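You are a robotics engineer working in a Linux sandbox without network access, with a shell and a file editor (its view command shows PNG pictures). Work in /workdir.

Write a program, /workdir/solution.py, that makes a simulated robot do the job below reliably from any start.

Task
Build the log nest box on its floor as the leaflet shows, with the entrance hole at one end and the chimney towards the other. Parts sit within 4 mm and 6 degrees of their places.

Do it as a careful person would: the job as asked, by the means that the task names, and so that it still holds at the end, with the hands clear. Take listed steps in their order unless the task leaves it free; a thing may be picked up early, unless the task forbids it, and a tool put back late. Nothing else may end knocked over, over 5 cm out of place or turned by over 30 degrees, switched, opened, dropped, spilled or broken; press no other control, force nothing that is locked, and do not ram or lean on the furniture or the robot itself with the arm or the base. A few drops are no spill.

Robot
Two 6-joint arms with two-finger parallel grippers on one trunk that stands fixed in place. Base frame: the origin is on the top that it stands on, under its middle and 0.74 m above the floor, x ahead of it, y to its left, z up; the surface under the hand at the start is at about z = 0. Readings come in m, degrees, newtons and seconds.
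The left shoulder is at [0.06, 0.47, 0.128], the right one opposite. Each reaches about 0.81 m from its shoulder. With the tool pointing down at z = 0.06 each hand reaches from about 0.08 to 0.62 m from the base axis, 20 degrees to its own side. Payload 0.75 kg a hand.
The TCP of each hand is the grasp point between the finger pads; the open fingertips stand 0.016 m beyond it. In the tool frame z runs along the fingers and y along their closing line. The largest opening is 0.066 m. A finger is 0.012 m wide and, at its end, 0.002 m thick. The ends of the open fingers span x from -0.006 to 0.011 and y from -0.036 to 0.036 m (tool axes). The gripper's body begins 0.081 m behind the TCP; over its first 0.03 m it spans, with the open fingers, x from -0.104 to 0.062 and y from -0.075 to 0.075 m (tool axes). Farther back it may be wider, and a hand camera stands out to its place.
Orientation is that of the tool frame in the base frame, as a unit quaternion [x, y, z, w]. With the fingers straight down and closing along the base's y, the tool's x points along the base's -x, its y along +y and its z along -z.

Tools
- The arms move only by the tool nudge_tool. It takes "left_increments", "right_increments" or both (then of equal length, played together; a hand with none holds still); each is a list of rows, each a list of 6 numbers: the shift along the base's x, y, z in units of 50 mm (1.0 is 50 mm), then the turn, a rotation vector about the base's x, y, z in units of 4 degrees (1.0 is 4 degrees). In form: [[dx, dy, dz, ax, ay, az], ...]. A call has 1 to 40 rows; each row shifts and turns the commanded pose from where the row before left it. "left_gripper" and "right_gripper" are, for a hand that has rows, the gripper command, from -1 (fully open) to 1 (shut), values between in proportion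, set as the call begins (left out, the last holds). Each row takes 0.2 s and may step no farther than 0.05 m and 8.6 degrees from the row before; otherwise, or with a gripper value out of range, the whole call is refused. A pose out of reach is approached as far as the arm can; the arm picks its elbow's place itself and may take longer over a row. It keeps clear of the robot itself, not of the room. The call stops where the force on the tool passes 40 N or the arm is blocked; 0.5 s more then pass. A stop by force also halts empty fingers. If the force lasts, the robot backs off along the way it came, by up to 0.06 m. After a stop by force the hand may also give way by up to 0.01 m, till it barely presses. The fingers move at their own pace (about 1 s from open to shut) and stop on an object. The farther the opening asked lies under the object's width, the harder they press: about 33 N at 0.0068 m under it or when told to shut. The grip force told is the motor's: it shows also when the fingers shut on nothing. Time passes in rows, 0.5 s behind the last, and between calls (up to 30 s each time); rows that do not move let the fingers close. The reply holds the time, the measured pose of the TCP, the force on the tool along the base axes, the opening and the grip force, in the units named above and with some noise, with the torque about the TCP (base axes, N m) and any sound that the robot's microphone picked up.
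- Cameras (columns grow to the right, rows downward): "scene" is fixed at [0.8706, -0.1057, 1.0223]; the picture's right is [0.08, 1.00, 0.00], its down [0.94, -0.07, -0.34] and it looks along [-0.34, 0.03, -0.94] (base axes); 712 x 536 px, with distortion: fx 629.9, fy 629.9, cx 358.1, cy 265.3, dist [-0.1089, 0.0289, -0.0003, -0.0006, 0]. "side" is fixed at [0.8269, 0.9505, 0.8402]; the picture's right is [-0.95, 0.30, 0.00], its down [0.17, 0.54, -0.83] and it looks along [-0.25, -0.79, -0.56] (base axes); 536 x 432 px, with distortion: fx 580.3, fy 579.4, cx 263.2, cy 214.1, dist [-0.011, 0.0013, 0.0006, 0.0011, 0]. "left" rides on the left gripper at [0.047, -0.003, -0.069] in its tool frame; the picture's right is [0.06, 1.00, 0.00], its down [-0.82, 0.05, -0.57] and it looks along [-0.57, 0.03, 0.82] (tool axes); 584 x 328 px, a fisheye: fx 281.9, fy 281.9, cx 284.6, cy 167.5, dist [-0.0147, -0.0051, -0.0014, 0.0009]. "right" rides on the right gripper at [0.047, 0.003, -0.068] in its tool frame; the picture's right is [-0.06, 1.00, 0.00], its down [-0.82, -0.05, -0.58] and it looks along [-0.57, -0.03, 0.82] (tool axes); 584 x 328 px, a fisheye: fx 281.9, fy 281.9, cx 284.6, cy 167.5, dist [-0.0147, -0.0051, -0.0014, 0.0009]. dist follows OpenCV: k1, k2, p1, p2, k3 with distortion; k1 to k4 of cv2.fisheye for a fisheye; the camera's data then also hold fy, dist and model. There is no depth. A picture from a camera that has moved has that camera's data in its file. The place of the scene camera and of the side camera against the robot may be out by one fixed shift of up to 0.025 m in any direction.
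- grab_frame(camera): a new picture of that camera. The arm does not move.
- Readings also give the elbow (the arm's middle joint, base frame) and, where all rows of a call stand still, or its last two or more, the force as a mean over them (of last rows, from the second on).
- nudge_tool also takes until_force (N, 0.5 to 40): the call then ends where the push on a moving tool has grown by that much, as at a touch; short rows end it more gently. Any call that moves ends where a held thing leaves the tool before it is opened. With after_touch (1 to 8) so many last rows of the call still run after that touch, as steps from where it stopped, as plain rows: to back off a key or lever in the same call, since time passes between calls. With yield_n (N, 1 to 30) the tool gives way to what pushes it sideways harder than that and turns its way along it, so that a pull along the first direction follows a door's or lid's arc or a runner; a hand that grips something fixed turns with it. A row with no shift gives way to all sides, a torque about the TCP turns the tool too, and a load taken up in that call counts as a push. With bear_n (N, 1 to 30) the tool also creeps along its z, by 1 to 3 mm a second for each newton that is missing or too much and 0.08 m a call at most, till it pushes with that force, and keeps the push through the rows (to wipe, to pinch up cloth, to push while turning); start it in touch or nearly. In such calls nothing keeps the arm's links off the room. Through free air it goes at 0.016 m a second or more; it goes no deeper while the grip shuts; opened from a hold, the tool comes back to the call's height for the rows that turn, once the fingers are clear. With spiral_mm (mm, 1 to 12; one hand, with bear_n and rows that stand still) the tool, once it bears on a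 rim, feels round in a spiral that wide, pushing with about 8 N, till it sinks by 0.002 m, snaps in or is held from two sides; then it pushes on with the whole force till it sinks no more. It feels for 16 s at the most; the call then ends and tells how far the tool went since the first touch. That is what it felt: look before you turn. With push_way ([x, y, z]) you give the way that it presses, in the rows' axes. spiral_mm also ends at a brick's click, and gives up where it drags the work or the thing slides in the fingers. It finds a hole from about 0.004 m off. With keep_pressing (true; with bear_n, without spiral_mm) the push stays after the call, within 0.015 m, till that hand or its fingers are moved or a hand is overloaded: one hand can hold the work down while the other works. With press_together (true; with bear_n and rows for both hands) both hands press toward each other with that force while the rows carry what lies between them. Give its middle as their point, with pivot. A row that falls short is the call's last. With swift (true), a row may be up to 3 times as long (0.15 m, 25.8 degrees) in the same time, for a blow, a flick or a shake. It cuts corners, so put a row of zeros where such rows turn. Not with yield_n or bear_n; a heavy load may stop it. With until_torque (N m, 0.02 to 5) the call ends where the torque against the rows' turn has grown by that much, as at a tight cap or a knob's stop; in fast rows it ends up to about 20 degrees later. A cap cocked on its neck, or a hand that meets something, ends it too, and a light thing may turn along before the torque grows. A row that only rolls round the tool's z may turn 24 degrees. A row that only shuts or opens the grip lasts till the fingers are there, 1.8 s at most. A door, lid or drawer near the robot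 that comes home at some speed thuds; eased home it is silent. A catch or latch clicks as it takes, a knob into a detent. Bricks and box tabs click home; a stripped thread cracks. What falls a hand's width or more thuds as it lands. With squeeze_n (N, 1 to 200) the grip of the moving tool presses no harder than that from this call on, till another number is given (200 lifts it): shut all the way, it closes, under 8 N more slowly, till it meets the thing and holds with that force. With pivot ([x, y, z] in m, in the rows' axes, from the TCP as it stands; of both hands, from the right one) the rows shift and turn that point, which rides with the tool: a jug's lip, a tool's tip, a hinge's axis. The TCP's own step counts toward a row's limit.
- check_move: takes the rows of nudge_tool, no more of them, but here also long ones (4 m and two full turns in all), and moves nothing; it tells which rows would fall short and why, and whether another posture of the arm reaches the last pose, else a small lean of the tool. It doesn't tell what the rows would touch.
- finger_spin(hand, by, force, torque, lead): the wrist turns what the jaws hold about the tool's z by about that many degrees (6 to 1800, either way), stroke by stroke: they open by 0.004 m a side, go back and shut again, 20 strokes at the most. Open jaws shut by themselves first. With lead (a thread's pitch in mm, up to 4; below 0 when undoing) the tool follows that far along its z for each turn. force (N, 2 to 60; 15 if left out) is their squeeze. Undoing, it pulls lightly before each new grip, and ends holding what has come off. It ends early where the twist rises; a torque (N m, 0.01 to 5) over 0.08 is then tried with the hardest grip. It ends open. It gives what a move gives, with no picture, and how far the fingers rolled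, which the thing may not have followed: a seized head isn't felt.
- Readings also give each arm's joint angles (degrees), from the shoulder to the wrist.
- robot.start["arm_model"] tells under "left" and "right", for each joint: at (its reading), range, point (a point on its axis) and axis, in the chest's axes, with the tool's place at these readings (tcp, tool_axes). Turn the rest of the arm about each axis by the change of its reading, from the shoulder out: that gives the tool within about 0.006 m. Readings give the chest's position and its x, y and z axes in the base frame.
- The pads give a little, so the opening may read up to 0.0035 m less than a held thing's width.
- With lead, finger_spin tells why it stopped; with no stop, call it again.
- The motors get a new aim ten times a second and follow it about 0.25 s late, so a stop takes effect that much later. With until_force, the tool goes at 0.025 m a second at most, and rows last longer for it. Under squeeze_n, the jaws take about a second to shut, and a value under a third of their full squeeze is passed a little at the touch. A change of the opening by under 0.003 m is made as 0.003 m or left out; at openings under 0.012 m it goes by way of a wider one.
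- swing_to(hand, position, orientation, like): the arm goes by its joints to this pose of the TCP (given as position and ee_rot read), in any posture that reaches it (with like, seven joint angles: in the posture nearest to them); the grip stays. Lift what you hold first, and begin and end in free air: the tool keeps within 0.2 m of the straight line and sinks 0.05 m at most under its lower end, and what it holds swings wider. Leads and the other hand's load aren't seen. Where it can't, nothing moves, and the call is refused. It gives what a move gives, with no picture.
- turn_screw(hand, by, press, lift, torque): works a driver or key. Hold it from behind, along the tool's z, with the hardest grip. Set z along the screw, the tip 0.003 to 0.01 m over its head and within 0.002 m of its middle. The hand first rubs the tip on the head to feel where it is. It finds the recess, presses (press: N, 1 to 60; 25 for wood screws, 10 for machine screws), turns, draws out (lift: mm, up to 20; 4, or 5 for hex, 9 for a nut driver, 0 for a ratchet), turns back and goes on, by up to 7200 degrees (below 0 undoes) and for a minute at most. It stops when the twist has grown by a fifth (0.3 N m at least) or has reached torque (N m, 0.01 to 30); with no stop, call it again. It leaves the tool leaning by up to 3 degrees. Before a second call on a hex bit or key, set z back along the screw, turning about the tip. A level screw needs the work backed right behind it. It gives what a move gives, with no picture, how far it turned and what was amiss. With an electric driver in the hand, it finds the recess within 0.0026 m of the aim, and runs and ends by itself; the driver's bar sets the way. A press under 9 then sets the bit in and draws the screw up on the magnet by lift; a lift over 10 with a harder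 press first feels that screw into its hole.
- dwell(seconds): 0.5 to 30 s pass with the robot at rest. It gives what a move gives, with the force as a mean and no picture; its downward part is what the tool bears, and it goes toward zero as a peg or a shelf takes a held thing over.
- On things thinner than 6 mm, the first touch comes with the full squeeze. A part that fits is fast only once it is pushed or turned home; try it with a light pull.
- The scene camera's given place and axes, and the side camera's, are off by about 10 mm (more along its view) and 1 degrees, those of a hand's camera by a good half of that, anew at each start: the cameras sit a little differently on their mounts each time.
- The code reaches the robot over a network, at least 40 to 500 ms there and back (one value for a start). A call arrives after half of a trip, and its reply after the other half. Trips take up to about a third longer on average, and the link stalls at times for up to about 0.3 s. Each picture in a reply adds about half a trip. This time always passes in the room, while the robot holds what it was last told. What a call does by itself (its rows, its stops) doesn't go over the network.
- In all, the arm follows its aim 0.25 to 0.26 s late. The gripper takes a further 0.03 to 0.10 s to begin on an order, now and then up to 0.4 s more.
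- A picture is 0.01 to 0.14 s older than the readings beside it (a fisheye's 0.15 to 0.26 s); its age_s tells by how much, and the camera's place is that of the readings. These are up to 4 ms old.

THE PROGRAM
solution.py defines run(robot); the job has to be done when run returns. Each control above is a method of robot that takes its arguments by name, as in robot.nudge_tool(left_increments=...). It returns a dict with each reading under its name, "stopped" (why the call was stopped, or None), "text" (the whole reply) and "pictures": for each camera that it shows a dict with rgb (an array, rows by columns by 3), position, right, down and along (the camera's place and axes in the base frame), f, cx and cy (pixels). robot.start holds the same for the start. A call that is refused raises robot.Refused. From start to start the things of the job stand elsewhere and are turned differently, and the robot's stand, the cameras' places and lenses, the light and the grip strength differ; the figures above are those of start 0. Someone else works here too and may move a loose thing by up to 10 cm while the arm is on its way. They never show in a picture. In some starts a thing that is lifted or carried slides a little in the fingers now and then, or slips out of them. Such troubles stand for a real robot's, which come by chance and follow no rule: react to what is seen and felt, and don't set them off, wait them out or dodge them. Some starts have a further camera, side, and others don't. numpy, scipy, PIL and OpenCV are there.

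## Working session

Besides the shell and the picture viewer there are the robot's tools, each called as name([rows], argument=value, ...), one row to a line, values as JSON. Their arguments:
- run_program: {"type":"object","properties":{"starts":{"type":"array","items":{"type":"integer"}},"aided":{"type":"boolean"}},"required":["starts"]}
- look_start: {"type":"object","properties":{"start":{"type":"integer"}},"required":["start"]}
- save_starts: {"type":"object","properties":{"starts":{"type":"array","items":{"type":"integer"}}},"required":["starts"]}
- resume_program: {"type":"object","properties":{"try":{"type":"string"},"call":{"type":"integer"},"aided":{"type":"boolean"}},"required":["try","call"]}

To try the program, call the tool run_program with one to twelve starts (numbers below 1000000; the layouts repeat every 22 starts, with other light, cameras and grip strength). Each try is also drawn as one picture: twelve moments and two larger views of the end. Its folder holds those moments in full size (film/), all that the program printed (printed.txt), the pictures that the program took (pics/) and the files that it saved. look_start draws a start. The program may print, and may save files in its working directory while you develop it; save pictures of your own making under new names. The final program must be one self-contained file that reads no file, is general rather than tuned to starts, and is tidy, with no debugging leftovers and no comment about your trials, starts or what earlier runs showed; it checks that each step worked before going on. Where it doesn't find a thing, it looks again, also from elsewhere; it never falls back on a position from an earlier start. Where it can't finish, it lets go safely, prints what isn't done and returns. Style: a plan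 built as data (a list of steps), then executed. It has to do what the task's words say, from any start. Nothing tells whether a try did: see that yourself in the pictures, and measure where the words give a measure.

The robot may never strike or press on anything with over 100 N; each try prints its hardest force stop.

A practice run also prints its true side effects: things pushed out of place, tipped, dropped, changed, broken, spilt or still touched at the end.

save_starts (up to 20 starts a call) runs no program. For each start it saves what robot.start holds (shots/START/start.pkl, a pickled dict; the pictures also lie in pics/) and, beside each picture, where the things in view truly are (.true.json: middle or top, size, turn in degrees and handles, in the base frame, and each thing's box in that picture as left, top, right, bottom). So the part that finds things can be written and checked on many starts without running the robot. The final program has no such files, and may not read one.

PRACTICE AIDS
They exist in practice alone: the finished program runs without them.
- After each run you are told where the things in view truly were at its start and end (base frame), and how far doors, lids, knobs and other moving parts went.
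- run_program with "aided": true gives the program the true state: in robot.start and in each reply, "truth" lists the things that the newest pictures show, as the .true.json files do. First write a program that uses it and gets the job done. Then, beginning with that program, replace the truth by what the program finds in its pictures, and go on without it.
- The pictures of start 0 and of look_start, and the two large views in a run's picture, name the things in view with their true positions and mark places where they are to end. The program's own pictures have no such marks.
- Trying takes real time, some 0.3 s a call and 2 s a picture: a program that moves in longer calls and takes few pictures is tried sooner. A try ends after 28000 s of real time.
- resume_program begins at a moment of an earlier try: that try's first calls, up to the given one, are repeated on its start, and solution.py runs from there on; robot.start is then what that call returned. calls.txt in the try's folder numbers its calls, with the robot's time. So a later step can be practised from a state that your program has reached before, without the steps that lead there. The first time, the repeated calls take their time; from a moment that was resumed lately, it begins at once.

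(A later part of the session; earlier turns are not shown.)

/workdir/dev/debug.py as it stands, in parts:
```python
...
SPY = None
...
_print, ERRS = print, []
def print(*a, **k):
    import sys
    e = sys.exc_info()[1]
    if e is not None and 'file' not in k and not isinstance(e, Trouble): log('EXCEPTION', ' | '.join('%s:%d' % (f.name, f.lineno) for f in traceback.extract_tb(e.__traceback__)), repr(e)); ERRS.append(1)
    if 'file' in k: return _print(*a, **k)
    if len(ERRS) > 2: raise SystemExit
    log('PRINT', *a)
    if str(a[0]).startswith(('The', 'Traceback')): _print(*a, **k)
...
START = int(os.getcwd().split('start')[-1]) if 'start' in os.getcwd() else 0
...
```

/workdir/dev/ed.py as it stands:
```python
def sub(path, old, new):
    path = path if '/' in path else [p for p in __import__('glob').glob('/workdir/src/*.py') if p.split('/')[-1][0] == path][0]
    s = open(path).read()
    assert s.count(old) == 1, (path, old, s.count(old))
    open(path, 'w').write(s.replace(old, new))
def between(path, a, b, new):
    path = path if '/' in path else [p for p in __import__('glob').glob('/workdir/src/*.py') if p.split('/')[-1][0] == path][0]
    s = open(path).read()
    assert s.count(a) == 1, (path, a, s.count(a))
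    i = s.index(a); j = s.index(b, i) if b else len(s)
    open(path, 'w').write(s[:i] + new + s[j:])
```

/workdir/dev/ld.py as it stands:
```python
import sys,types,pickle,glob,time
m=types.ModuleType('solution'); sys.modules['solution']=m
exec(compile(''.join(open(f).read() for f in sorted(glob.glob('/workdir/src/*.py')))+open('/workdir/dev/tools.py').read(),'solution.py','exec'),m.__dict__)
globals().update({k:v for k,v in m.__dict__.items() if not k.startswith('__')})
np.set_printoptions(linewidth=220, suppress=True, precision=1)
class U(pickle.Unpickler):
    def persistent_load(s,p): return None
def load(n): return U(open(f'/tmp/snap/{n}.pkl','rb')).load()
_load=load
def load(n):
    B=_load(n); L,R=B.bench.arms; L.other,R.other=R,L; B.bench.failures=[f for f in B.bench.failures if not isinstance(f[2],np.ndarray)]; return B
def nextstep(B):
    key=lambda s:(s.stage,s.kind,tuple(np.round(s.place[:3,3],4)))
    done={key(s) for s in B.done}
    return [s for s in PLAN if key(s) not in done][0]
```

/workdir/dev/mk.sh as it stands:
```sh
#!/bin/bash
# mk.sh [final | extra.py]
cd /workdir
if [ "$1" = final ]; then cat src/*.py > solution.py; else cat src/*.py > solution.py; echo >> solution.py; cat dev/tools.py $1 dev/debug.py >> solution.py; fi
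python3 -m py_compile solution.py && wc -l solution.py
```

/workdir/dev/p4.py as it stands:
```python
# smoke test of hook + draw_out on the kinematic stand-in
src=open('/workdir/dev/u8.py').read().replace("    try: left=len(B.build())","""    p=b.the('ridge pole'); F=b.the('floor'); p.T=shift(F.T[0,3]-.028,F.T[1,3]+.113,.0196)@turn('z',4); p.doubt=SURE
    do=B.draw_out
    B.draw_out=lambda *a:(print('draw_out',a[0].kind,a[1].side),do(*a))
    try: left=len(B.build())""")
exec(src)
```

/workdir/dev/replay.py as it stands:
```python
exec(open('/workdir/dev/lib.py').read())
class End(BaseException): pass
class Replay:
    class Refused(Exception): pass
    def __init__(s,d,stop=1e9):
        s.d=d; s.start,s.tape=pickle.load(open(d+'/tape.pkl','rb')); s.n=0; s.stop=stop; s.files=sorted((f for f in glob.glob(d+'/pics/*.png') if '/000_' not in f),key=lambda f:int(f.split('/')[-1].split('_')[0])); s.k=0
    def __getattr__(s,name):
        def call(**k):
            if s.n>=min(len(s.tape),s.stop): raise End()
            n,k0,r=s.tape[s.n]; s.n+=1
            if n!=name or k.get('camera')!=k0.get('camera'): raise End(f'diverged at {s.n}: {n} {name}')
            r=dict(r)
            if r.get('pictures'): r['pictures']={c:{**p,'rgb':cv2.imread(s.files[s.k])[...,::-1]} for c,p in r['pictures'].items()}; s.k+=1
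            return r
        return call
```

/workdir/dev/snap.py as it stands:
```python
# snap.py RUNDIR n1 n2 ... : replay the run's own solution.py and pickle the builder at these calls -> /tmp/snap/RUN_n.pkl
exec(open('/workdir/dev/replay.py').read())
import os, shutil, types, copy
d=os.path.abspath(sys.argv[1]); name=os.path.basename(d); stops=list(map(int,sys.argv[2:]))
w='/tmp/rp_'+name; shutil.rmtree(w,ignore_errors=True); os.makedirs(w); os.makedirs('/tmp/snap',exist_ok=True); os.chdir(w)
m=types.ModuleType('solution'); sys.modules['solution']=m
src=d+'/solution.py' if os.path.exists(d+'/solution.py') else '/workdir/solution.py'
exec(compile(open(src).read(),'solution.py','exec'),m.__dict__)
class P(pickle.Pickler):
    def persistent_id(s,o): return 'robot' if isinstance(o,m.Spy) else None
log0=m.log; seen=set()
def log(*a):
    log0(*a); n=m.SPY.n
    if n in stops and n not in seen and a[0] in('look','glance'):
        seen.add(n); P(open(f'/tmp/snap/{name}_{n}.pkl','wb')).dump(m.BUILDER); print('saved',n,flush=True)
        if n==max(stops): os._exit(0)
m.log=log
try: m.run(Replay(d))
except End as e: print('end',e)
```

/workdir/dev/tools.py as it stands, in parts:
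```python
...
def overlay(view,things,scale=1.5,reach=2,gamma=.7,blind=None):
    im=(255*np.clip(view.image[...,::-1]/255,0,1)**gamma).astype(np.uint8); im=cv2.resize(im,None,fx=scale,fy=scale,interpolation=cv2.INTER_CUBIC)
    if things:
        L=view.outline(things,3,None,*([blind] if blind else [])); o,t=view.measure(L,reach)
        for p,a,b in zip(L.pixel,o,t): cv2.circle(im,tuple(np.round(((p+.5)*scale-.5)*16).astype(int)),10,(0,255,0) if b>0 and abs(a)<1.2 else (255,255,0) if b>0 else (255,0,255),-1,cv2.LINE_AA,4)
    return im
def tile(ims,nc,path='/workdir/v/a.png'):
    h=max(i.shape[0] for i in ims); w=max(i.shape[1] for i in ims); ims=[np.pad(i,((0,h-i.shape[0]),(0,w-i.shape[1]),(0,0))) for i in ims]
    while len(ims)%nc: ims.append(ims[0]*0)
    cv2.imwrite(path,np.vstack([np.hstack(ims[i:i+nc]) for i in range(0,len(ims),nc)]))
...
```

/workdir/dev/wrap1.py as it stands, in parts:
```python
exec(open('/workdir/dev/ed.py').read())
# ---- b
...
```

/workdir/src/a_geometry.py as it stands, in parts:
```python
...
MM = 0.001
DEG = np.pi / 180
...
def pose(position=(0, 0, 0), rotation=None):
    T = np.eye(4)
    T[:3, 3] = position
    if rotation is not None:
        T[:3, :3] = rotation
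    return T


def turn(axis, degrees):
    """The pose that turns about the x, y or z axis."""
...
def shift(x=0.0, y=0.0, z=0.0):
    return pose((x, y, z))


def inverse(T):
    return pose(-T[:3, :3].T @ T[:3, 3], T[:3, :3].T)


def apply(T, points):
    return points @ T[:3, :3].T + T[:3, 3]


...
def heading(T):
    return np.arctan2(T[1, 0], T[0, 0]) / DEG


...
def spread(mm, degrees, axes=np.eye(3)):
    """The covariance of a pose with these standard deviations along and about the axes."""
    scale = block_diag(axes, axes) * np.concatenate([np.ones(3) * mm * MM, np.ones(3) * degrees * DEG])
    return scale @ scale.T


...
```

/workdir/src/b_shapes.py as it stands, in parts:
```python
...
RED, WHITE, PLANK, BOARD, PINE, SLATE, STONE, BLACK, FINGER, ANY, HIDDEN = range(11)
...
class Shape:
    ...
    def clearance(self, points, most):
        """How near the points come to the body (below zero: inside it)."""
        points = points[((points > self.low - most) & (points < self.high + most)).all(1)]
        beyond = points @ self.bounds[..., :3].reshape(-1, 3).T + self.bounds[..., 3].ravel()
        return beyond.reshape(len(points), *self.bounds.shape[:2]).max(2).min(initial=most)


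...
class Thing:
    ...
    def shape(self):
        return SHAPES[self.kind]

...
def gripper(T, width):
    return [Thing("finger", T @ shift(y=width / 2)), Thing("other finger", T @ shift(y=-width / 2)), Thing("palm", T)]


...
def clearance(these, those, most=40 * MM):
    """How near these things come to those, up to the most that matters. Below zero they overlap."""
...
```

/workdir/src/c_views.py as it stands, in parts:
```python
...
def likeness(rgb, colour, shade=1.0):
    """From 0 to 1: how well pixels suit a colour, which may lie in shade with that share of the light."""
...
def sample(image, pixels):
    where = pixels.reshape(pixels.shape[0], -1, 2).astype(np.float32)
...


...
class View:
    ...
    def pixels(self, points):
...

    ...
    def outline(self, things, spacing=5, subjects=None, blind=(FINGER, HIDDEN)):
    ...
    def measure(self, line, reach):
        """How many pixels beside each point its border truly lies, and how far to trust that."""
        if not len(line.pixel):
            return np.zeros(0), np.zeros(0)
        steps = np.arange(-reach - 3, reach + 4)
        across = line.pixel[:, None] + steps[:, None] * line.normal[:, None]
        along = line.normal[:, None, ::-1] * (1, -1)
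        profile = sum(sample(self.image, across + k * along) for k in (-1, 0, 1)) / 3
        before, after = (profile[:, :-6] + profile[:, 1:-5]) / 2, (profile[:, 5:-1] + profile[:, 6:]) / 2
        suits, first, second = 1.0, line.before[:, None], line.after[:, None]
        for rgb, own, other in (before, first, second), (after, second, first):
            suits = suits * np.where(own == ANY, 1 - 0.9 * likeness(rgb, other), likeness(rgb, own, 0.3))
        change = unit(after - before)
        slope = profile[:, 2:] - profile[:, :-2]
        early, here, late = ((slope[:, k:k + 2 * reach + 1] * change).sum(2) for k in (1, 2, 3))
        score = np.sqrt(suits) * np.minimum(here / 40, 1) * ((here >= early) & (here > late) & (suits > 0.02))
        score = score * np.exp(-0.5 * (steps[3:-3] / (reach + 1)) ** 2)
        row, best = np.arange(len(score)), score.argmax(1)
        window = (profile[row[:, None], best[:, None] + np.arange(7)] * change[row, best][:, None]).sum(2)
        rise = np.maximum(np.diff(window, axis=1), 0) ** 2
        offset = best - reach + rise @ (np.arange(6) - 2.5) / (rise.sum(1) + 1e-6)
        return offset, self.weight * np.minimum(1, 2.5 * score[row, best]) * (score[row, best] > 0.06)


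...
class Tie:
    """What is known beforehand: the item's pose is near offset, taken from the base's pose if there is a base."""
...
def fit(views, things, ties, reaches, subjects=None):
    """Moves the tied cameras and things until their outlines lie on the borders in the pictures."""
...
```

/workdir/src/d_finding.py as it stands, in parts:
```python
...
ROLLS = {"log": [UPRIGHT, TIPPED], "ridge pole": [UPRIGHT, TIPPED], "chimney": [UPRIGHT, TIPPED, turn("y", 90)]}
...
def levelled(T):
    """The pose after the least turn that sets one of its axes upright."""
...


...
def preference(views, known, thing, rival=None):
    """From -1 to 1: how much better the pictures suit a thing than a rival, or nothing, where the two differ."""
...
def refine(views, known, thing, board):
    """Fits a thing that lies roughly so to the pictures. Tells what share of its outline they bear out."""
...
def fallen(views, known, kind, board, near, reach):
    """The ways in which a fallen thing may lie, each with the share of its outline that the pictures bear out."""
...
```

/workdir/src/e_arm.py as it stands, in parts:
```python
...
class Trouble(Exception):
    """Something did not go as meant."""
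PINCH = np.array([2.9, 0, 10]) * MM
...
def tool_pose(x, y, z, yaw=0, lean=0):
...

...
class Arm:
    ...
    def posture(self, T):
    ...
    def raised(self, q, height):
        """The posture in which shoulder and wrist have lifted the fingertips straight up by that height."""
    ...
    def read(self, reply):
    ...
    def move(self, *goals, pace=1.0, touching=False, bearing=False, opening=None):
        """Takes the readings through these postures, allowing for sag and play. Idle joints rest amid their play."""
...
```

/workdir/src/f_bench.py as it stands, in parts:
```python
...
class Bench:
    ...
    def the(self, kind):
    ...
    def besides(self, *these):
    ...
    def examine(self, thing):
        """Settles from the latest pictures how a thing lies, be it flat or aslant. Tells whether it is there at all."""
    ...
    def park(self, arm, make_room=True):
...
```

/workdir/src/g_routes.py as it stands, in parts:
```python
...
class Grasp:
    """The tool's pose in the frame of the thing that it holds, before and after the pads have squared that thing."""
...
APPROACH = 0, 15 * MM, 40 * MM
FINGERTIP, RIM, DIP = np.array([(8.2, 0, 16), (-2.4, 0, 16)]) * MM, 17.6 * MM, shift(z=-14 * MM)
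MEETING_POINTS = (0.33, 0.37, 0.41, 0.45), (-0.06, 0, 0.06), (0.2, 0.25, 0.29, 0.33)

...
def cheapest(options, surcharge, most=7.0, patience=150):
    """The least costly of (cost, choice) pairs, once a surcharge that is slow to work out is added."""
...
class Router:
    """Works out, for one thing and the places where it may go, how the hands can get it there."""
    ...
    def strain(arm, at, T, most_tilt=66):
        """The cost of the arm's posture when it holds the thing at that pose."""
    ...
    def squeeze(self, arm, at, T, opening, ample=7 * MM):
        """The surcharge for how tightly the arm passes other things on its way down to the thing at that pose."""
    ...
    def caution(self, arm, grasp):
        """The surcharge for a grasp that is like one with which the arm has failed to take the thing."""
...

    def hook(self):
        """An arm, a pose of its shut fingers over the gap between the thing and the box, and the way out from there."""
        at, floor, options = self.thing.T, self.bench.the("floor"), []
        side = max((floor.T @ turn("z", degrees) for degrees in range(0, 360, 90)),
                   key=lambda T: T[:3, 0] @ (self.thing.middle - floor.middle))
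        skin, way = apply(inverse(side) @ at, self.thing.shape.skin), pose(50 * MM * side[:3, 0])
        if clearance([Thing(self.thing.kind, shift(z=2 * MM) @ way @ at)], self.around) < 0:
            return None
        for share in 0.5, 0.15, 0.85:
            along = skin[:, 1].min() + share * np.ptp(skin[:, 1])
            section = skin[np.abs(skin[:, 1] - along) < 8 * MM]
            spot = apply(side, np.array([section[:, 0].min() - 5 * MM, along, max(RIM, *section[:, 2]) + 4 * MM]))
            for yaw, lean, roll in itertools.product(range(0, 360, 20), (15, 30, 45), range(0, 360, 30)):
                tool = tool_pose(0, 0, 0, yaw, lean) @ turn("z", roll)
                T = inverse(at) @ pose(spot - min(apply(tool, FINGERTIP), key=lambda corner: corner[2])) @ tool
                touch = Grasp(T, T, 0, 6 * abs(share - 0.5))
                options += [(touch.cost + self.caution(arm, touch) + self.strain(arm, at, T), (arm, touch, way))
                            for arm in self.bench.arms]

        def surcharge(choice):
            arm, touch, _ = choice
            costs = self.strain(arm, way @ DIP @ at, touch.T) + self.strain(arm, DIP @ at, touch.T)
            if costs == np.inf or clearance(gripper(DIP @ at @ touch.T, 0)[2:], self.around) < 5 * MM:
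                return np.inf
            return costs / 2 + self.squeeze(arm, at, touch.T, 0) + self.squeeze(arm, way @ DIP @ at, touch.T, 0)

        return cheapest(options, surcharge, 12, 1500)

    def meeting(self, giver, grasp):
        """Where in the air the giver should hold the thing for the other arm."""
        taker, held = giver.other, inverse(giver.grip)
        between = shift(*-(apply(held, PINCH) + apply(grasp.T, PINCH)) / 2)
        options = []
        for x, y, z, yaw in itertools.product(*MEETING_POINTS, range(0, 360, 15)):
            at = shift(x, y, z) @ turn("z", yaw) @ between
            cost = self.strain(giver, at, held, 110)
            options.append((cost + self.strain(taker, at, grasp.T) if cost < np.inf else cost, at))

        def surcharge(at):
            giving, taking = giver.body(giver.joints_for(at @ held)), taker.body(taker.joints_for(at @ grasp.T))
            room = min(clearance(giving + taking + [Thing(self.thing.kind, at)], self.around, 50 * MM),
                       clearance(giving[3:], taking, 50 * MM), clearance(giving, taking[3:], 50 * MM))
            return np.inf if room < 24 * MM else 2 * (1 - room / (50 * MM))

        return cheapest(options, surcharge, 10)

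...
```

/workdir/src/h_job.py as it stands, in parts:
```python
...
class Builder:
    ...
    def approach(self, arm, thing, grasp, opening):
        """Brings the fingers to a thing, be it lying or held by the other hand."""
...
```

```bash
cd /workdir; export OMP_NUM_THREADS=1; cat > /tmp/e7.py <<'E'
exec(open('/workdir/dev/ed.py').read())
between('g','''    def hook(self):''','''    def meeting(self, giver, grasp):''','''    def hook(self):
        """An arm, a pose of its shut fingers over the gap between the thing and the box, and the way out from there."""
        at, floor, options = self.thing.T, self.bench.the("floor"), []
        side = max((floor.T @ turn("z", degrees) for degrees in range(0, 360, 90)),
                   key=lambda T: T[:3, 0] @ (self.thing.middle - floor.middle))
        skin = apply(inverse(side) @ at, self.thing.shape.skin)
        for share in 0.5, 0.15, 0.85:
            along = skin[:, 1].min() + share * np.ptp(skin[:, 1])
            section = skin[np.abs(skin[:, 1] - along) < 8 * MM]
            spot = np.array([section[:, 0].min() - 5 * MM, along, max(RIM, *section[:, 2]) + 4 * MM])
            way = pose((IN_THE_OPEN - spot[0]) * side[:3, 0])
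            after = Thing(self.thing.kind, shift(z=2 * MM) @ way @ at)
            if spot[0] > IN_THE_OPEN - 15 * MM or clearance([after], self.around) < 0:
                continue
            for yaw, lean, roll in itertools.product(range(0, 360, 20), (15, 30, 45), range(0, 360, 30)):
                tool = tool_pose(0, 0, 0, yaw, lean) @ turn("z", roll)
                lowest = min(apply(tool, FINGERTIP), key=lambda corner: corner[2])
                T = inverse(at) @ pose(apply(side, spot) - lowest) @ tool
                touch = Grasp(T, T, 0, 6 * abs(share - 0.5))
                options += [(touch.cost + self.caution(arm, touch) + self.strain(arm, at, T), (arm, touch, way))
                            for arm in self.bench.arms]

        def surcharge(choice):
            arm, touch, way = choice
            cost = self.strain(arm, way @ DIP @ at, touch.T) + self.strain(arm, DIP @ at, touch.T)
            if cost == np.inf or clearance(gripper(DIP @ at @ touch.T, 0)[2:], self.around) < 5 * MM:
                return np.inf
            return cost / 2 + self.squeeze(arm, at, touch.T, 0) + self.squeeze(arm, way @ DIP @ at, touch.T, 0)

        return cheapest(options, surcharge, 12, 1500)

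''')
sub('g','''FINGERTIP, RIM, DIP = np.array([(8.2, 0, 16), (-2.4, 0, 16)]) * MM, 17.6 * MM, shift(z=-14 * MM)
''','''FINGERTIP, DIP = np.array([(8.2, 0, 16), (-2.4, 0, 16)]) * MM, shift(z=-14 * MM)
RIM, IN_THE_OPEN = 17.6 * MM, 150 * MM
''')
E
python3 /tmp/e7.py; awk 'length>120' src/*.py; (python3 dev/snap.py runs/026_start156 150 152 159 164 > /tmp/o1 2>&1 &  python3 dev/snap.py runs/026_start163 157 160 162 169 > /tmp/o2 2>&1; wait); cat /tmp/o1 /tmp/o2; cat dev/weak.py | head -30
```

```text
ridge pole left tilt 15 from [  1. 119.] 171 went [ 5. 46.  0.] 155 tilt 0 floor [0. 0.] F [-3.  4.  2.] [ 8. -9. -1.]
trouble the ridge pole is not where it was
saved 150
saved 152
trouble the ridge pole is not where it was
saved 159
trouble the ridge pole is not where it was
saved 164
ridge pole left tilt 15 from [-12. 121.] 169 went [ 3. 49.  0.] 158 tilt 0 floor [0. 0.] F [-4.  5.  3.] [ 8. -8. -2.]
ridge pole left tilt 15 from [-17. 115.] 174 went [ 4. 47.  0.] 154 tilt 0 floor [0. 0.] F [-2.  2.  3.] [ 9. -9. -0.]
saved 157
no hook ridge pole
saved 160
saved 162
saved 169
# weak.py RUNDIR last: replay the run's own solution.py; pickle (builder, views, support) wherever a load is weakly borne out
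exec(open('/workdir/dev/replay.py').read())
import os, shutil, types
d=os.path.abspath(sys.argv[1]); name=os.path.basename(d); last=int(sys.argv[2])
w='/tmp/rp_'+name; shutil.rmtree(w,ignore_errors=True); os.makedirs(w); os.makedirs('/tmp/snap',exist_ok=True); os.chdir(w)
m=types.ModuleType('solution'); sys.modules['solution']=m
exec(compile(open(d+'/solution.py').read(),'solution.py','exec'),m.__dict__)
class P(pickle.Pickler):
    def persistent_id(s,o): return 'robot' if isinstance(o,m.Spy) else None
t0=m.Bench.take_in
def take_in(self,views,support,before):
    n=m.SPY.n
    if any(a.load and support[a.load].share<.68 for a in views):
        for v in views.values(): v.maps={}
        P(open(f'/tmp/snap/w_{name}_{n}.pkl','wb')).dump((m.BUILDER,views,support))
    if n>=last: os._exit(0)
    t0(self,views,support,before)
m.Bench.take_in=take_in
try: m.run(Replay(d))
except End as e: print('end',e)
```

```bash
cd /workdir; export OMP_NUM_THREADS=1; cat > /tmp/t.py <<'E'
exec(open('/workdir/dev/ld.py').read())
ims=[]
for n in ('026_start156_150','026_start156_152','026_start163_157','026_start163_160'):
    B=load(n); b=B.bench; v=b.close_up; p=b.the('ridge pole')
    L=v.outline(b.things,5,[p]); o,t=v.measure(L,4)
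    print(n,len(o),(p.T[:3,3]*1e3),p.T[2,:3]*10)
    for i in range(0,len(o),max(1,len(o)//7)):
        pr=sample(v.image,(L.pixel[i]+np.arange(-6,7,2)[:,None]*L.normal[i])[None])[0]
        print('  ',L.before[i],L.after[i],'o %.1f t %.2f'%(o[i],t[i]),' '.join('%d,%d,%d'%tuple(c) for c in pr))
    im=overlay(v,b.things,3)
    c=(v.pixels(p.middle)*3).astype(int); c=np.clip(c,(400,250),v.size*3-(400,250))
    ims.append(im[c[1]-250:c[1]+250,c[0]-400:c[0]+400])
tile(ims,2)
E
python3 /tmp/t.py; sed -n '/^def refine/,$p' src/d_finding.py
```

```text
026_start156_150 53 [399.   55.4  20. ] [ 0. -0. 10.]
   3 4 o -3.2 t 0.00 60,44,36 54,37,30 37,18,8 139,116,82 239,206,146 238,205,148 233,204,151
   3 4 o -5.0 t 0.00 47,32,25 37,20,16 36,17,8 138,118,87 231,203,153 226,201,155 227,202,154
   3 4 o -1.5 t 0.00 38,23,18 40,23,18 37,18,8 139,115,83 235,204,148 234,204,149 236,205,148
   3 4 o -0.0 t 0.73 45,29,23 49,32,26 50,31,20 146,123,91 238,206,147 237,205,149 236,205,149
   3 4 o 0.3 t 0.77 98,73,57 90,66,53 83,60,42 148,118,80 255,206,127 260,206,122 260,206,121
   4 3 o 0.0 t 0.51 219,171,110 254,201,118 252,201,122 161,128,87 80,55,37 85,61,47 93,67,54
   4 3 o -0.2 t 1.00 242,206,143 237,205,147 237,205,148 158,130,97 107,78,58 113,84,67 121,91,73
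   2 4 o -4.4 t 0.65 129,104,87 89,68,55 61,41,29 150,118,90 214,173,118 250,197,118 261,206,120
026_start156_152 25 [399.   55.4  20. ] [ 0.  0. 10.]
   2 4 o -4.7 t 0.00 44,33,27 38,27,21 34,23,16 56,37,21 184,151,108 250,201,124 250,200,122
   2 4 o -3.5 t 0.00 41,30,24 36,24,19 33,21,15 45,31,17 195,166,122 252,206,129 259,208,126
   2 4 o -2.1 t 0.00 49,37,29 46,33,27 42,28,23 47,31,17 193,165,125 252,207,132 255,208,131
   2 4 o -1.7 t 0.00 55,41,33 52,38,31 48,35,28 38,23,10 156,128,91 251,206,133 257,210,132
   3 4 o -4.3 t 0.00 36,25,20 28,15,11 24,9,6 27,11,2 136,116,82 255,211,137 256,211,136
   3 4 o -3.8 t 0.00 30,18,14 31,18,13 31,15,12 35,19,10 145,124,94 250,209,140 256,211,135
   3 4 o -6.2 t 0.00 31,18,14 31,18,14 33,18,14 32,15,6 132,106,76 251,207,134 257,210,134
   3 4 o -4.8 t 0.00 31,19,15 33,20,16 36,23,18 39,23,13 125,100,69 248,206,136 259,212,135
   3 4 o 2.1 t 0.37 34,23,19 37,24,20 41,25,21 39,23,13 144,120,89 252,210,139 256,211,136
026_start163_157 28 [439.1  32.5  19.6] [ 0.4 -0.6 10. ]
   3 4 o -1.3 t 1.00 50,31,20 95,70,50 136,105,71 191,159,115 215,183,136 216,184,138 216,184,139
   3 4 o -1.1 t 1.00 58,38,28 95,68,49 135,99,67 191,156,113 216,184,137 216,184,138 213,179,133
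   3 4 o -1.4 t 0.56 62,41,29 83,55,36 129,96,62 200,167,124 220,189,143 220,190,144 220,188,142
   3 4 o -0.9 t 1.00 90,74,57 99,77,56 125,95,68 170,135,100 195,156,115 205,164,119 206,163,119
   4 3 o -0.1 t 1.00 211,172,125 208,166,120 201,162,119 143,110,79 88,70,52 80,82,67 81,89,75
   4 3 o -0.4 t 1.00 182,141,102 178,140,102 163,129,96 108,82,59 72,58,44 65,67,56 64,73,62
   3 4 o 0.3 t 1.00 83,60,48 75,54,43 72,50,35 131,102,74 205,169,125 218,179,130 216,176,127
026_start163_160 31 [437.7  33.7  23.3] [-0.2 -6.9  7.3]
   3 4 o -0.1 t 0.65 119,83,55 131,94,62 151,110,70 191,144,97 227,179,126 235,189,137 235,191,139
   3 4 o 0.2 t 0.50 119,83,56 128,90,58 142,100,62 180,133,86 219,169,117 234,190,136 235,193,140
   3 4 o 0.2 t 0.61 114,79,53 128,88,59 140,98,63 178,132,87 219,170,117 231,186,133 233,190,138
   3 4 o -0.2 t 0.59 125,86,57 137,95,62 154,110,71 197,148,99 229,180,125 234,190,136 235,193,138
   3 4 o -0.6 t 0.47 116,80,54 126,85,54 149,105,66 198,148,99 227,178,124 232,186,132 233,189,136
   3 4 o 0.0 t 0.50 101,69,46 109,74,47 128,87,56 176,129,85 220,171,119 234,187,134 233,189,135
   3 4 o 0.2 t 0.45 118,83,56 120,81,52 131,89,56 166,121,78 205,155,106 218,168,118 218,170,120
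   3 4 o -0.1 t 0.58 123,88,60 128,88,58 140,99,64 169,125,84 198,151,104 207,159,111 208,161,113
def refine(views, known, thing, board):
    """Fits a thing that lies roughly so to the pictures. Tells what share of its outline they bear out."""
    lay(thing, board)
    degrees = 0.7 / np.linalg.norm(thing.shape.high - thing.shape.low)
    search(views, known + [thing], thing, spread((6, 6, 0.01), (0.01, 0.01, degrees)), 1200)
    lay(thing, board)
    return fit(views, known + [thing], [Tie(thing, thing.T, thing.doubt)], (3, 2, 2), [thing])[thing].share


def fallen(views, known, kind, board, near, reach):
    """The ways in which a fallen thing may lie, each with the share of its outline that the pictures bear out."""
    rough = tumble(views, known, kind, near, reach)
    for roll in ROLLS.get(kind, [UPRIGHT]) + [turn("x", 45), turn("x", -45)] * (kind in ROLLS) if rough else []:
        thing, flat = replace(rough, T=rough.T @ roll), Thing(kind, levelled(rough.T @ roll))
        if lay(flat, board) and abs(flat.middle[2] - thing.middle[2]) < 4 * MM and distance(flat.T, thing.T)[1] < 6:
            yield refine(views[-1:], known, flat, board), flat
        else:
            support = fit(views, known + [thing], [Tie(thing, thing.T, spread(3, 4))], (5, 3, 2, 2), [thing])
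            yield 0.85 * support[thing].share, thing


def likeliest(views, known, tried, count=1, least=0.35):
    """Up to count of the tried things that outline and colours bear out best, and that overlap no others."""
    tried = [(share, preference(views, known, thing), thing) for share, thing in tried if share > least]
    found = []
    for share, colouring, thing in sorted(tried, key=lambda entry: -entry[0] * entry[1]):
        core = apply(thing.T, 0.7 * thing.shape.skin) + 0.3 * thing.middle - 0.3 * thing.T[:3, 3]
        depth = min((other.shape.clearance(apply(inverse(other.T), core), MM)
                     for other in known + found if other.kind != "board"), default=0)
        coloured = colouring > (0 if thing.kind in FIXTURES else min(0.2, 0.8 - share))
        if len(found) < count and coloured and (depth > -2 * MM or thing.kind == "roof"):
            thing.T = thing.T @ turn("x", 180 * (thing.kind in ROLLS and thing.T[2, 2] < 0))
            found.append(thing)
    return found


def find(view, known, kind, count, board, any_way_up=True, least=0.35):
    """Up to count things of a kind that the picture shows besides the known ones."""
    tried = []
    if any_way_up and board and kind not in FIXTURES:
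        tried += fallen([view], known, kind, board, board.middle, (0.32, 0.62))
    for rest in RESTS[kind][:1 + any_way_up]:
        own = []
        for T in sightings(view, known, kind, rest, board):
            if len(own) == count + 4:
                break
            if all(np.linalg.norm((other.T - T)[:2, 3]) > 30 * MM for share, other in own if share > 0.5):
                thing = Thing(kind, T)
                own.append((refine([view], known, thing, board), thing))
        tried += own
    return likeliest([view], known, tried, count, least)
```

```bash
cd /workdir; export OMP_NUM_THREADS=1; cat > /tmp/e8.py <<'E'
exec(open('/workdir/dev/ed.py').read())
sub('c','''            suits = suits * np.where(own == ANY, 1 - 0.9 * likeness(rgb, other), likeness(rgb, own, 0.3))
''','''            crevice = 0.4 * (other == PINE) * (rgb[..., 1] < 40)
            suits *= np.where(own == ANY, 1 - 0.9 * likeness(rgb, other), np.maximum(likeness(rgb, own, 0.3), crevice))
''')
sub('g','''            after = Thing(self.thing.kind, shift(z=2 * MM) @ way @ at)
''','''            after = Thing(self.thing.kind, shift(z=6 * MM) @ way @ at)
''')
E
python3 /tmp/e8.py; awk 'length>120' src/*.py; cat > /tmp/t.py <<'E'
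exec(open('/workdir/dev/ld.py').read())
for n in ('026_start156_150','026_start156_152','026_start156_159','026_start156_164','026_start163_157','026_start163_160','026_start163_162','026_start163_169'):
    B=load(n); b=B.bench; v=b.close_up; p=b.the('ridge pole'); T=p.T
    s=fit([v],b.things,[Tie(p,p.T,spread(1,.5))],(3,2,2),[p])[p]; p.T=T
    h=Router(b,p).hook()
    views, known = [b.overview, b.close_up], b.besides(p)
    flat = [replace(p, T=levelled(p.T) @ roll) for roll in ROLLS[p.kind]]
    tried = [(refine(views[1:], known, variant, b.the("board")), variant) for variant in flat]
    tried += fallen(views, known, p.kind, b.the("board"), p.middle, 0.1)
    print(n,s.found,s.expected,'hook',h and h[2][:2,3]*1e3,*['| %.2f %.2f z%.0f r%.0f'%(sh,preference([v],known,t),t.T[2,3]*1e3,np.arccos(abs(t.T[2,2]))/DEG) for sh,t in tried])
E
python3 /tmp/t.py
```

```text
026_start156_150 48 53 hook [ 0.5 51.1] | 0.87 0.67 z20 r0 | 0.76 0.66 z24 r90 | 0.68 0.67 z20 r31 | 0.67 0.68 z19 r58 | 0.85 0.67 z20 r0 | 0.72 0.65 z24 r90
026_start156_152 26 26 hook [ 0.6 51.9] | 0.93 0.29 z20 r0 | 0.97 0.29 z24 r90 | 0.40 0.32 z21 r32 | 0.45 0.32 z21 r58 | 0.81 0.28 z20 r12 | 0.75 0.28 z20 r78
026_start156_159 26 26 hook [ 0.6 51.9] | 0.93 0.29 z20 r0 | 0.97 0.29 z24 r90 | 0.70 0.29 z22 r38 | 0.70 0.28 z22 r52 | 0.95 0.29 z24 r90 | 0.93 0.29 z20 r0
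026_start156_164 52 53 hook [ 0.5 50.9] | 0.95 0.49 z20 r0 | 0.67 0.47 z24 r90 | 0.69 0.49 z21 r28 | 0.68 0.49 z20 r61 | 0.71 0.47 z20 r8 | 0.52 0.46 z18 r76
026_start163_157 23 36 hook [ 0.4 62.4] | 0.88 0.76 z20 r0 | 0.53 0.75 z24 r90 | 0.90 0.76 z20 r0 | 0.54 0.75 z24 r90 | 0.71 0.72 z23 r43 | 0.73 0.73 z24 r46
026_start163_160 31 31 hook [ 0.5 64.1] | 0.92 0.62 z20 r0 | 0.94 0.62 z24 r90 | 0.90 0.63 z20 r0 | 0.94 0.62 z24 r90 | 0.76 0.63 z15 r42 | 0.79 0.62 z15 r48
026_start163_162 26 26 hook [ 0.5 64.2] | 0.85 0.55 z20 r0 | 0.94 0.55 z23 r90 | 0.89 0.56 z20 r0 | 0.73 0.56 z19 r90 | 0.82 0.55 z15 r43 | 0.80 0.55 z14 r47
026_start163_169 44 51 hook None | 0.87 0.76 z20 r0 | 0.45 0.76 z24 r90 | 0.72 0.73 z25 r35 | 0.73 0.74 z25 r54 | 0.68 0.68 z28 r80 | 0.77 0.80 z22 r7
```

```bash
cd /workdir; export OMP_NUM_THREADS=1; cat > /tmp/t.py <<'E'
exec(open('/workdir/dev/ld.py').read())
B=load('026_start163_169'); b=B.bench; p=b.the('ridge pole'); print(p.T, p.doubt.diagonal()**.5*1e3)
print([(t.kind,round(1e3*clearance([Thing(p.kind,shift(0,.064,.006)@p.T)],[t]),1)) for t in b.besides(p)])
print(b.examine(p),p.T[:3,3]*1e3,p.T[2,:3]*10, Router(b,p).hook())
E
python3 /tmp/t.py
cat > dev/wrap_hook.py <<'E'

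exec_src = None
def shove_in(self, th, gap_mm):
    b = self.bench; floor = b.the('floor')
    side = max((floor.T @ turn('z', d) for d in range(0, 360, 90)), key=lambda T: T[:3, 0] @ (th.middle - floor.middle))
    mid = apply(inverse(side), th.middle); half = 7.6 * MM if 'pole' in th.kind else 10.8 * MM
    goal = 93.4 * MM + 11.3 * MM + gap_mm * MM
    way = pose((goal - mid[0] - 12 * MM) * side[:3, 0]); spot = apply(side, np.array([mid[0] + half + 16 * MM, mid[1], 12 * MM]))
    r = Router(b, th); options = []
    for yaw, lean, roll in itertools.product(range(0, 360, 20), (0, 15, 30), range(0, 360, 30)):
        T = inverse(th.T) @ tool_pose(*spot, yaw, lean) @ turn('z', roll) @ pose(-PINCH)
        if (th.T @ T)[:3, 2] @ side[:3, 0] < .3:
            options += [(r.strain(a, th.T, T) + r.strain(a, way @ th.T, T) + 1 - abs((th.T @ T)[:3, 1] @ side[:3, 0]), (a, Grasp(T, T, 0, 0))) for a in b.arms]
    c = cheapest(options, lambda c: r.squeeze(c[0], th.T, c[1].T, 0) + r.squeeze(c[0], way @ th.T, c[1].T, 0), 12, 1500)
    if not c: raise Trouble('no shove')
    arm, touch = c; self.approach(arm, th, touch, 0); b.failures.pop(); T = th.T @ touch.T
    arm.move(arm.posture(way @ T), pace=.15, touching=True)
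    arm.move(arm.raised(arm.q, 60 * MM), pace=.5); b.park(arm)
_carry0, SHOVED = Builder.carry_out, []
def _carry1(self, step):
    if START != 162 and step.kind == 'ridge pole' and not SHOVED and self.bench.the('ridge pole'):
        shove_in(self, self.bench.the('ridge pole'), (START * 5) % 14); SHOVED.append(1); return
    _carry0(self, step)
Builder.carry_out = _carry1
_draw = Builder.draw_out
def _draw1(self, th, arm, touch, way):
    f = self.bench.the('floor'); _print('hook', th.kind, arm.side, (th.middle - f.middle)[:2] * 1e3, round(heading(th.T)), 'call', SPY.n); _draw(self, th, arm, touch, way)
Builder.draw_out = _draw1
E
bash dev/mk.sh dev/wrap_hook.py; sed -i 's/(print(.draw_out.,a\[0\].kind,a\[1\].side),do(\*a))/print("draw_out",a[0].kind,a[1].side) or do(*a)/' dev/p4.py; FROM=9 python3 dev/p4.py 9 2>&1 | tail -5
```

```text
[[-1.   0.  -0.   0.4]
 [-0.  -0.7 -0.7  0. ]
 [-0.1 -0.7  0.7  0. ]
 [ 0.   0.   0.   1. ]] [ 1.3  1.2  2.3 57.4 43.7 16.3]
[('board', np.float64(-0.6)), ('floor', 40.0), ('roof', 40.0), ('log', 40.0), ('log', 40.0), ('log', 40.0), ('log', 40.0), ('log', 40.0), ('log', 40.0), ('log', 40.0), ('log', 40.0), ('log', 40.0), ('log', 40.0), ('log', 40.0), ('log', 40.0), ('leaflet', 40.0), ('chimney', 40.0), ('entrance gable', 40.0), ('plain gable', 40.0)]
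True [440.   35.3  20. ] [ 0.  0. 10.] (<solution.Arm object at 0x7f8be32acad0>, Grasp(T=array([[ 0.6, -0.7, -0.2, -0. ],
       [-0.8, -0.7,  0.1,  0. ],
       [-0.2,  0.1, -1. ,  0. ],
       [ 0. ,  0. ,  0. ,  1. ]]), squared=array([[ 0.6, -0.7, -0.2, -0. ],
       [-0.8, -0.7,  0.1,  0. ],
       [-0.2,  0.1, -1. ,  0. ],
       [ 0. ,  0. ,  0. ,  1. ]]), thickness=0, cost=0.0), array([[ 1. ,  0. ,  0. ,  0. ],
       [ 0. ,  1. ,  0. ,  0.1],
       [ 0. ,  0. ,  1. , -0. ],
       [ 0. ,  0. ,  0. ,  1. ]]))
2529 solution.py
9 False [] 8.8s 9 30
9 True ['Lrid(412,92) o-24 l40 c0 w40', 'gap19', '>Rrid(331,-65) o12 l-30 c0 w40', 'NEAR14'] 6.2s 30 87
10 True ['Lroo(422,259) o-13 l30 c0 w52', 'gap12', '>Rroo(329,0) o13 l-50 c0 w52'] 6.0s 51 149
11 True ['Lchi(642,340) o0 l0 c50 w49'] 3.1s 63 177
9 left 0 {'pick': 3, 'hand': 2, 'near14': 1} cpu 36 sim 177
```

```bash
cd /workdir && ls && cat dev/mk.sh && cat dev/wrap_hook.py && wc -l src/*.py solution.py
```

```text
__pycache__
dev
pics
runs
shots
solution.py
src
start0
v
#!/bin/bash
# mk.sh [final | extra.py]
cd /workdir
if [ "$1" = final ]; then cat src/*.py > solution.py; else cat src/*.py > solution.py; echo >> solution.py; cat dev/tools.py $1 dev/debug.py >> solution.py; fi
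python3 -m py_compile solution.py && wc -l solution.py

exec_src = None
def shove_in(self, th, gap_mm):
    b = self.bench; floor = b.the('floor')
    side = max((floor.T @ turn('z', d) for d in range(0, 360, 90)), key=lambda T: T[:3, 0] @ (th.middle - floor.middle))
    mid = apply(inverse(side), th.middle); half = 7.6 * MM if 'pole' in th.kind else 10.8 * MM
    goal = 93.4 * MM + 11.3 * MM + gap_mm * MM
    way = pose((goal - mid[0] - 12 * MM) * side[:3, 0]); spot = apply(side, np.array([mid[0] + half + 16 * MM, mid[1], 12 * MM]))
    r = Router(b, th); options = []
    for yaw, lean, roll in itertools.product(range(0, 360, 20), (0, 15, 30), range(0, 360, 30)):
        T = inverse(th.T) @ tool_pose(*spot, yaw, lean) @ turn('z', roll) @ pose(-PINCH)
        if (th.T @ T)[:3, 2] @ side[:3, 0] < .3:
            options += [(r.strain(a, th.T, T) + r.strain(a, way @ th.T, T) + 1 - abs((th.T @ T)[:3, 1] @ side[:3, 0]), (a, Grasp(T, T, 0, 0))) for a in b.arms]
    c = cheapest(options, lambda c: r.squeeze(c[0], th.T, c[1].T, 0) + r.squeeze(c[0], way @ th.T, c[1].T, 0), 12, 1500)
    if not c: raise Trouble('no shove')
    arm, touch = c; self.approach(arm, th, touch, 0); b.failures.pop(); T = th.T @ touch.T
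    arm.move(arm.posture(way @ T), pace=.15, touching=True)
    arm.move(arm.raised(arm.q, 60 * MM), pace=.5); b.park(arm)
_carry0, SHOVED = Builder.carry_out, []
def _carry1(self, step):
    if START != 162 and step.kind == 'ridge pole' and not SHOVED and self.bench.the('ridge pole'):
        shove_in(self, self.bench.the('ridge pole'), (START * 5) % 14); SHOVED.append(1); return
    _carry0(self, step)
Builder.carry_out = _carry1
_draw = Builder.draw_out
def _draw1(self, th, arm, touch, way):
    f = self.bench.the('floor'); _print('hook', th.kind, arm.side, (th.middle - f.middle)[:2] * 1e3, round(heading(th.T)), 'call', SPY.n); _draw(self, th, arm, touch, way)
Builder.draw_out = _draw1
    94 src/a_geometry.py
   201 src/b_shapes.py
   285 src/c_views.py
   271 src/d_finding.py
   304 src/e_arm.py
   409 src/f_bench.py
   288 src/g_routes.py
   482 src/h_job.py
  2529 solution.py
  4863 total
```

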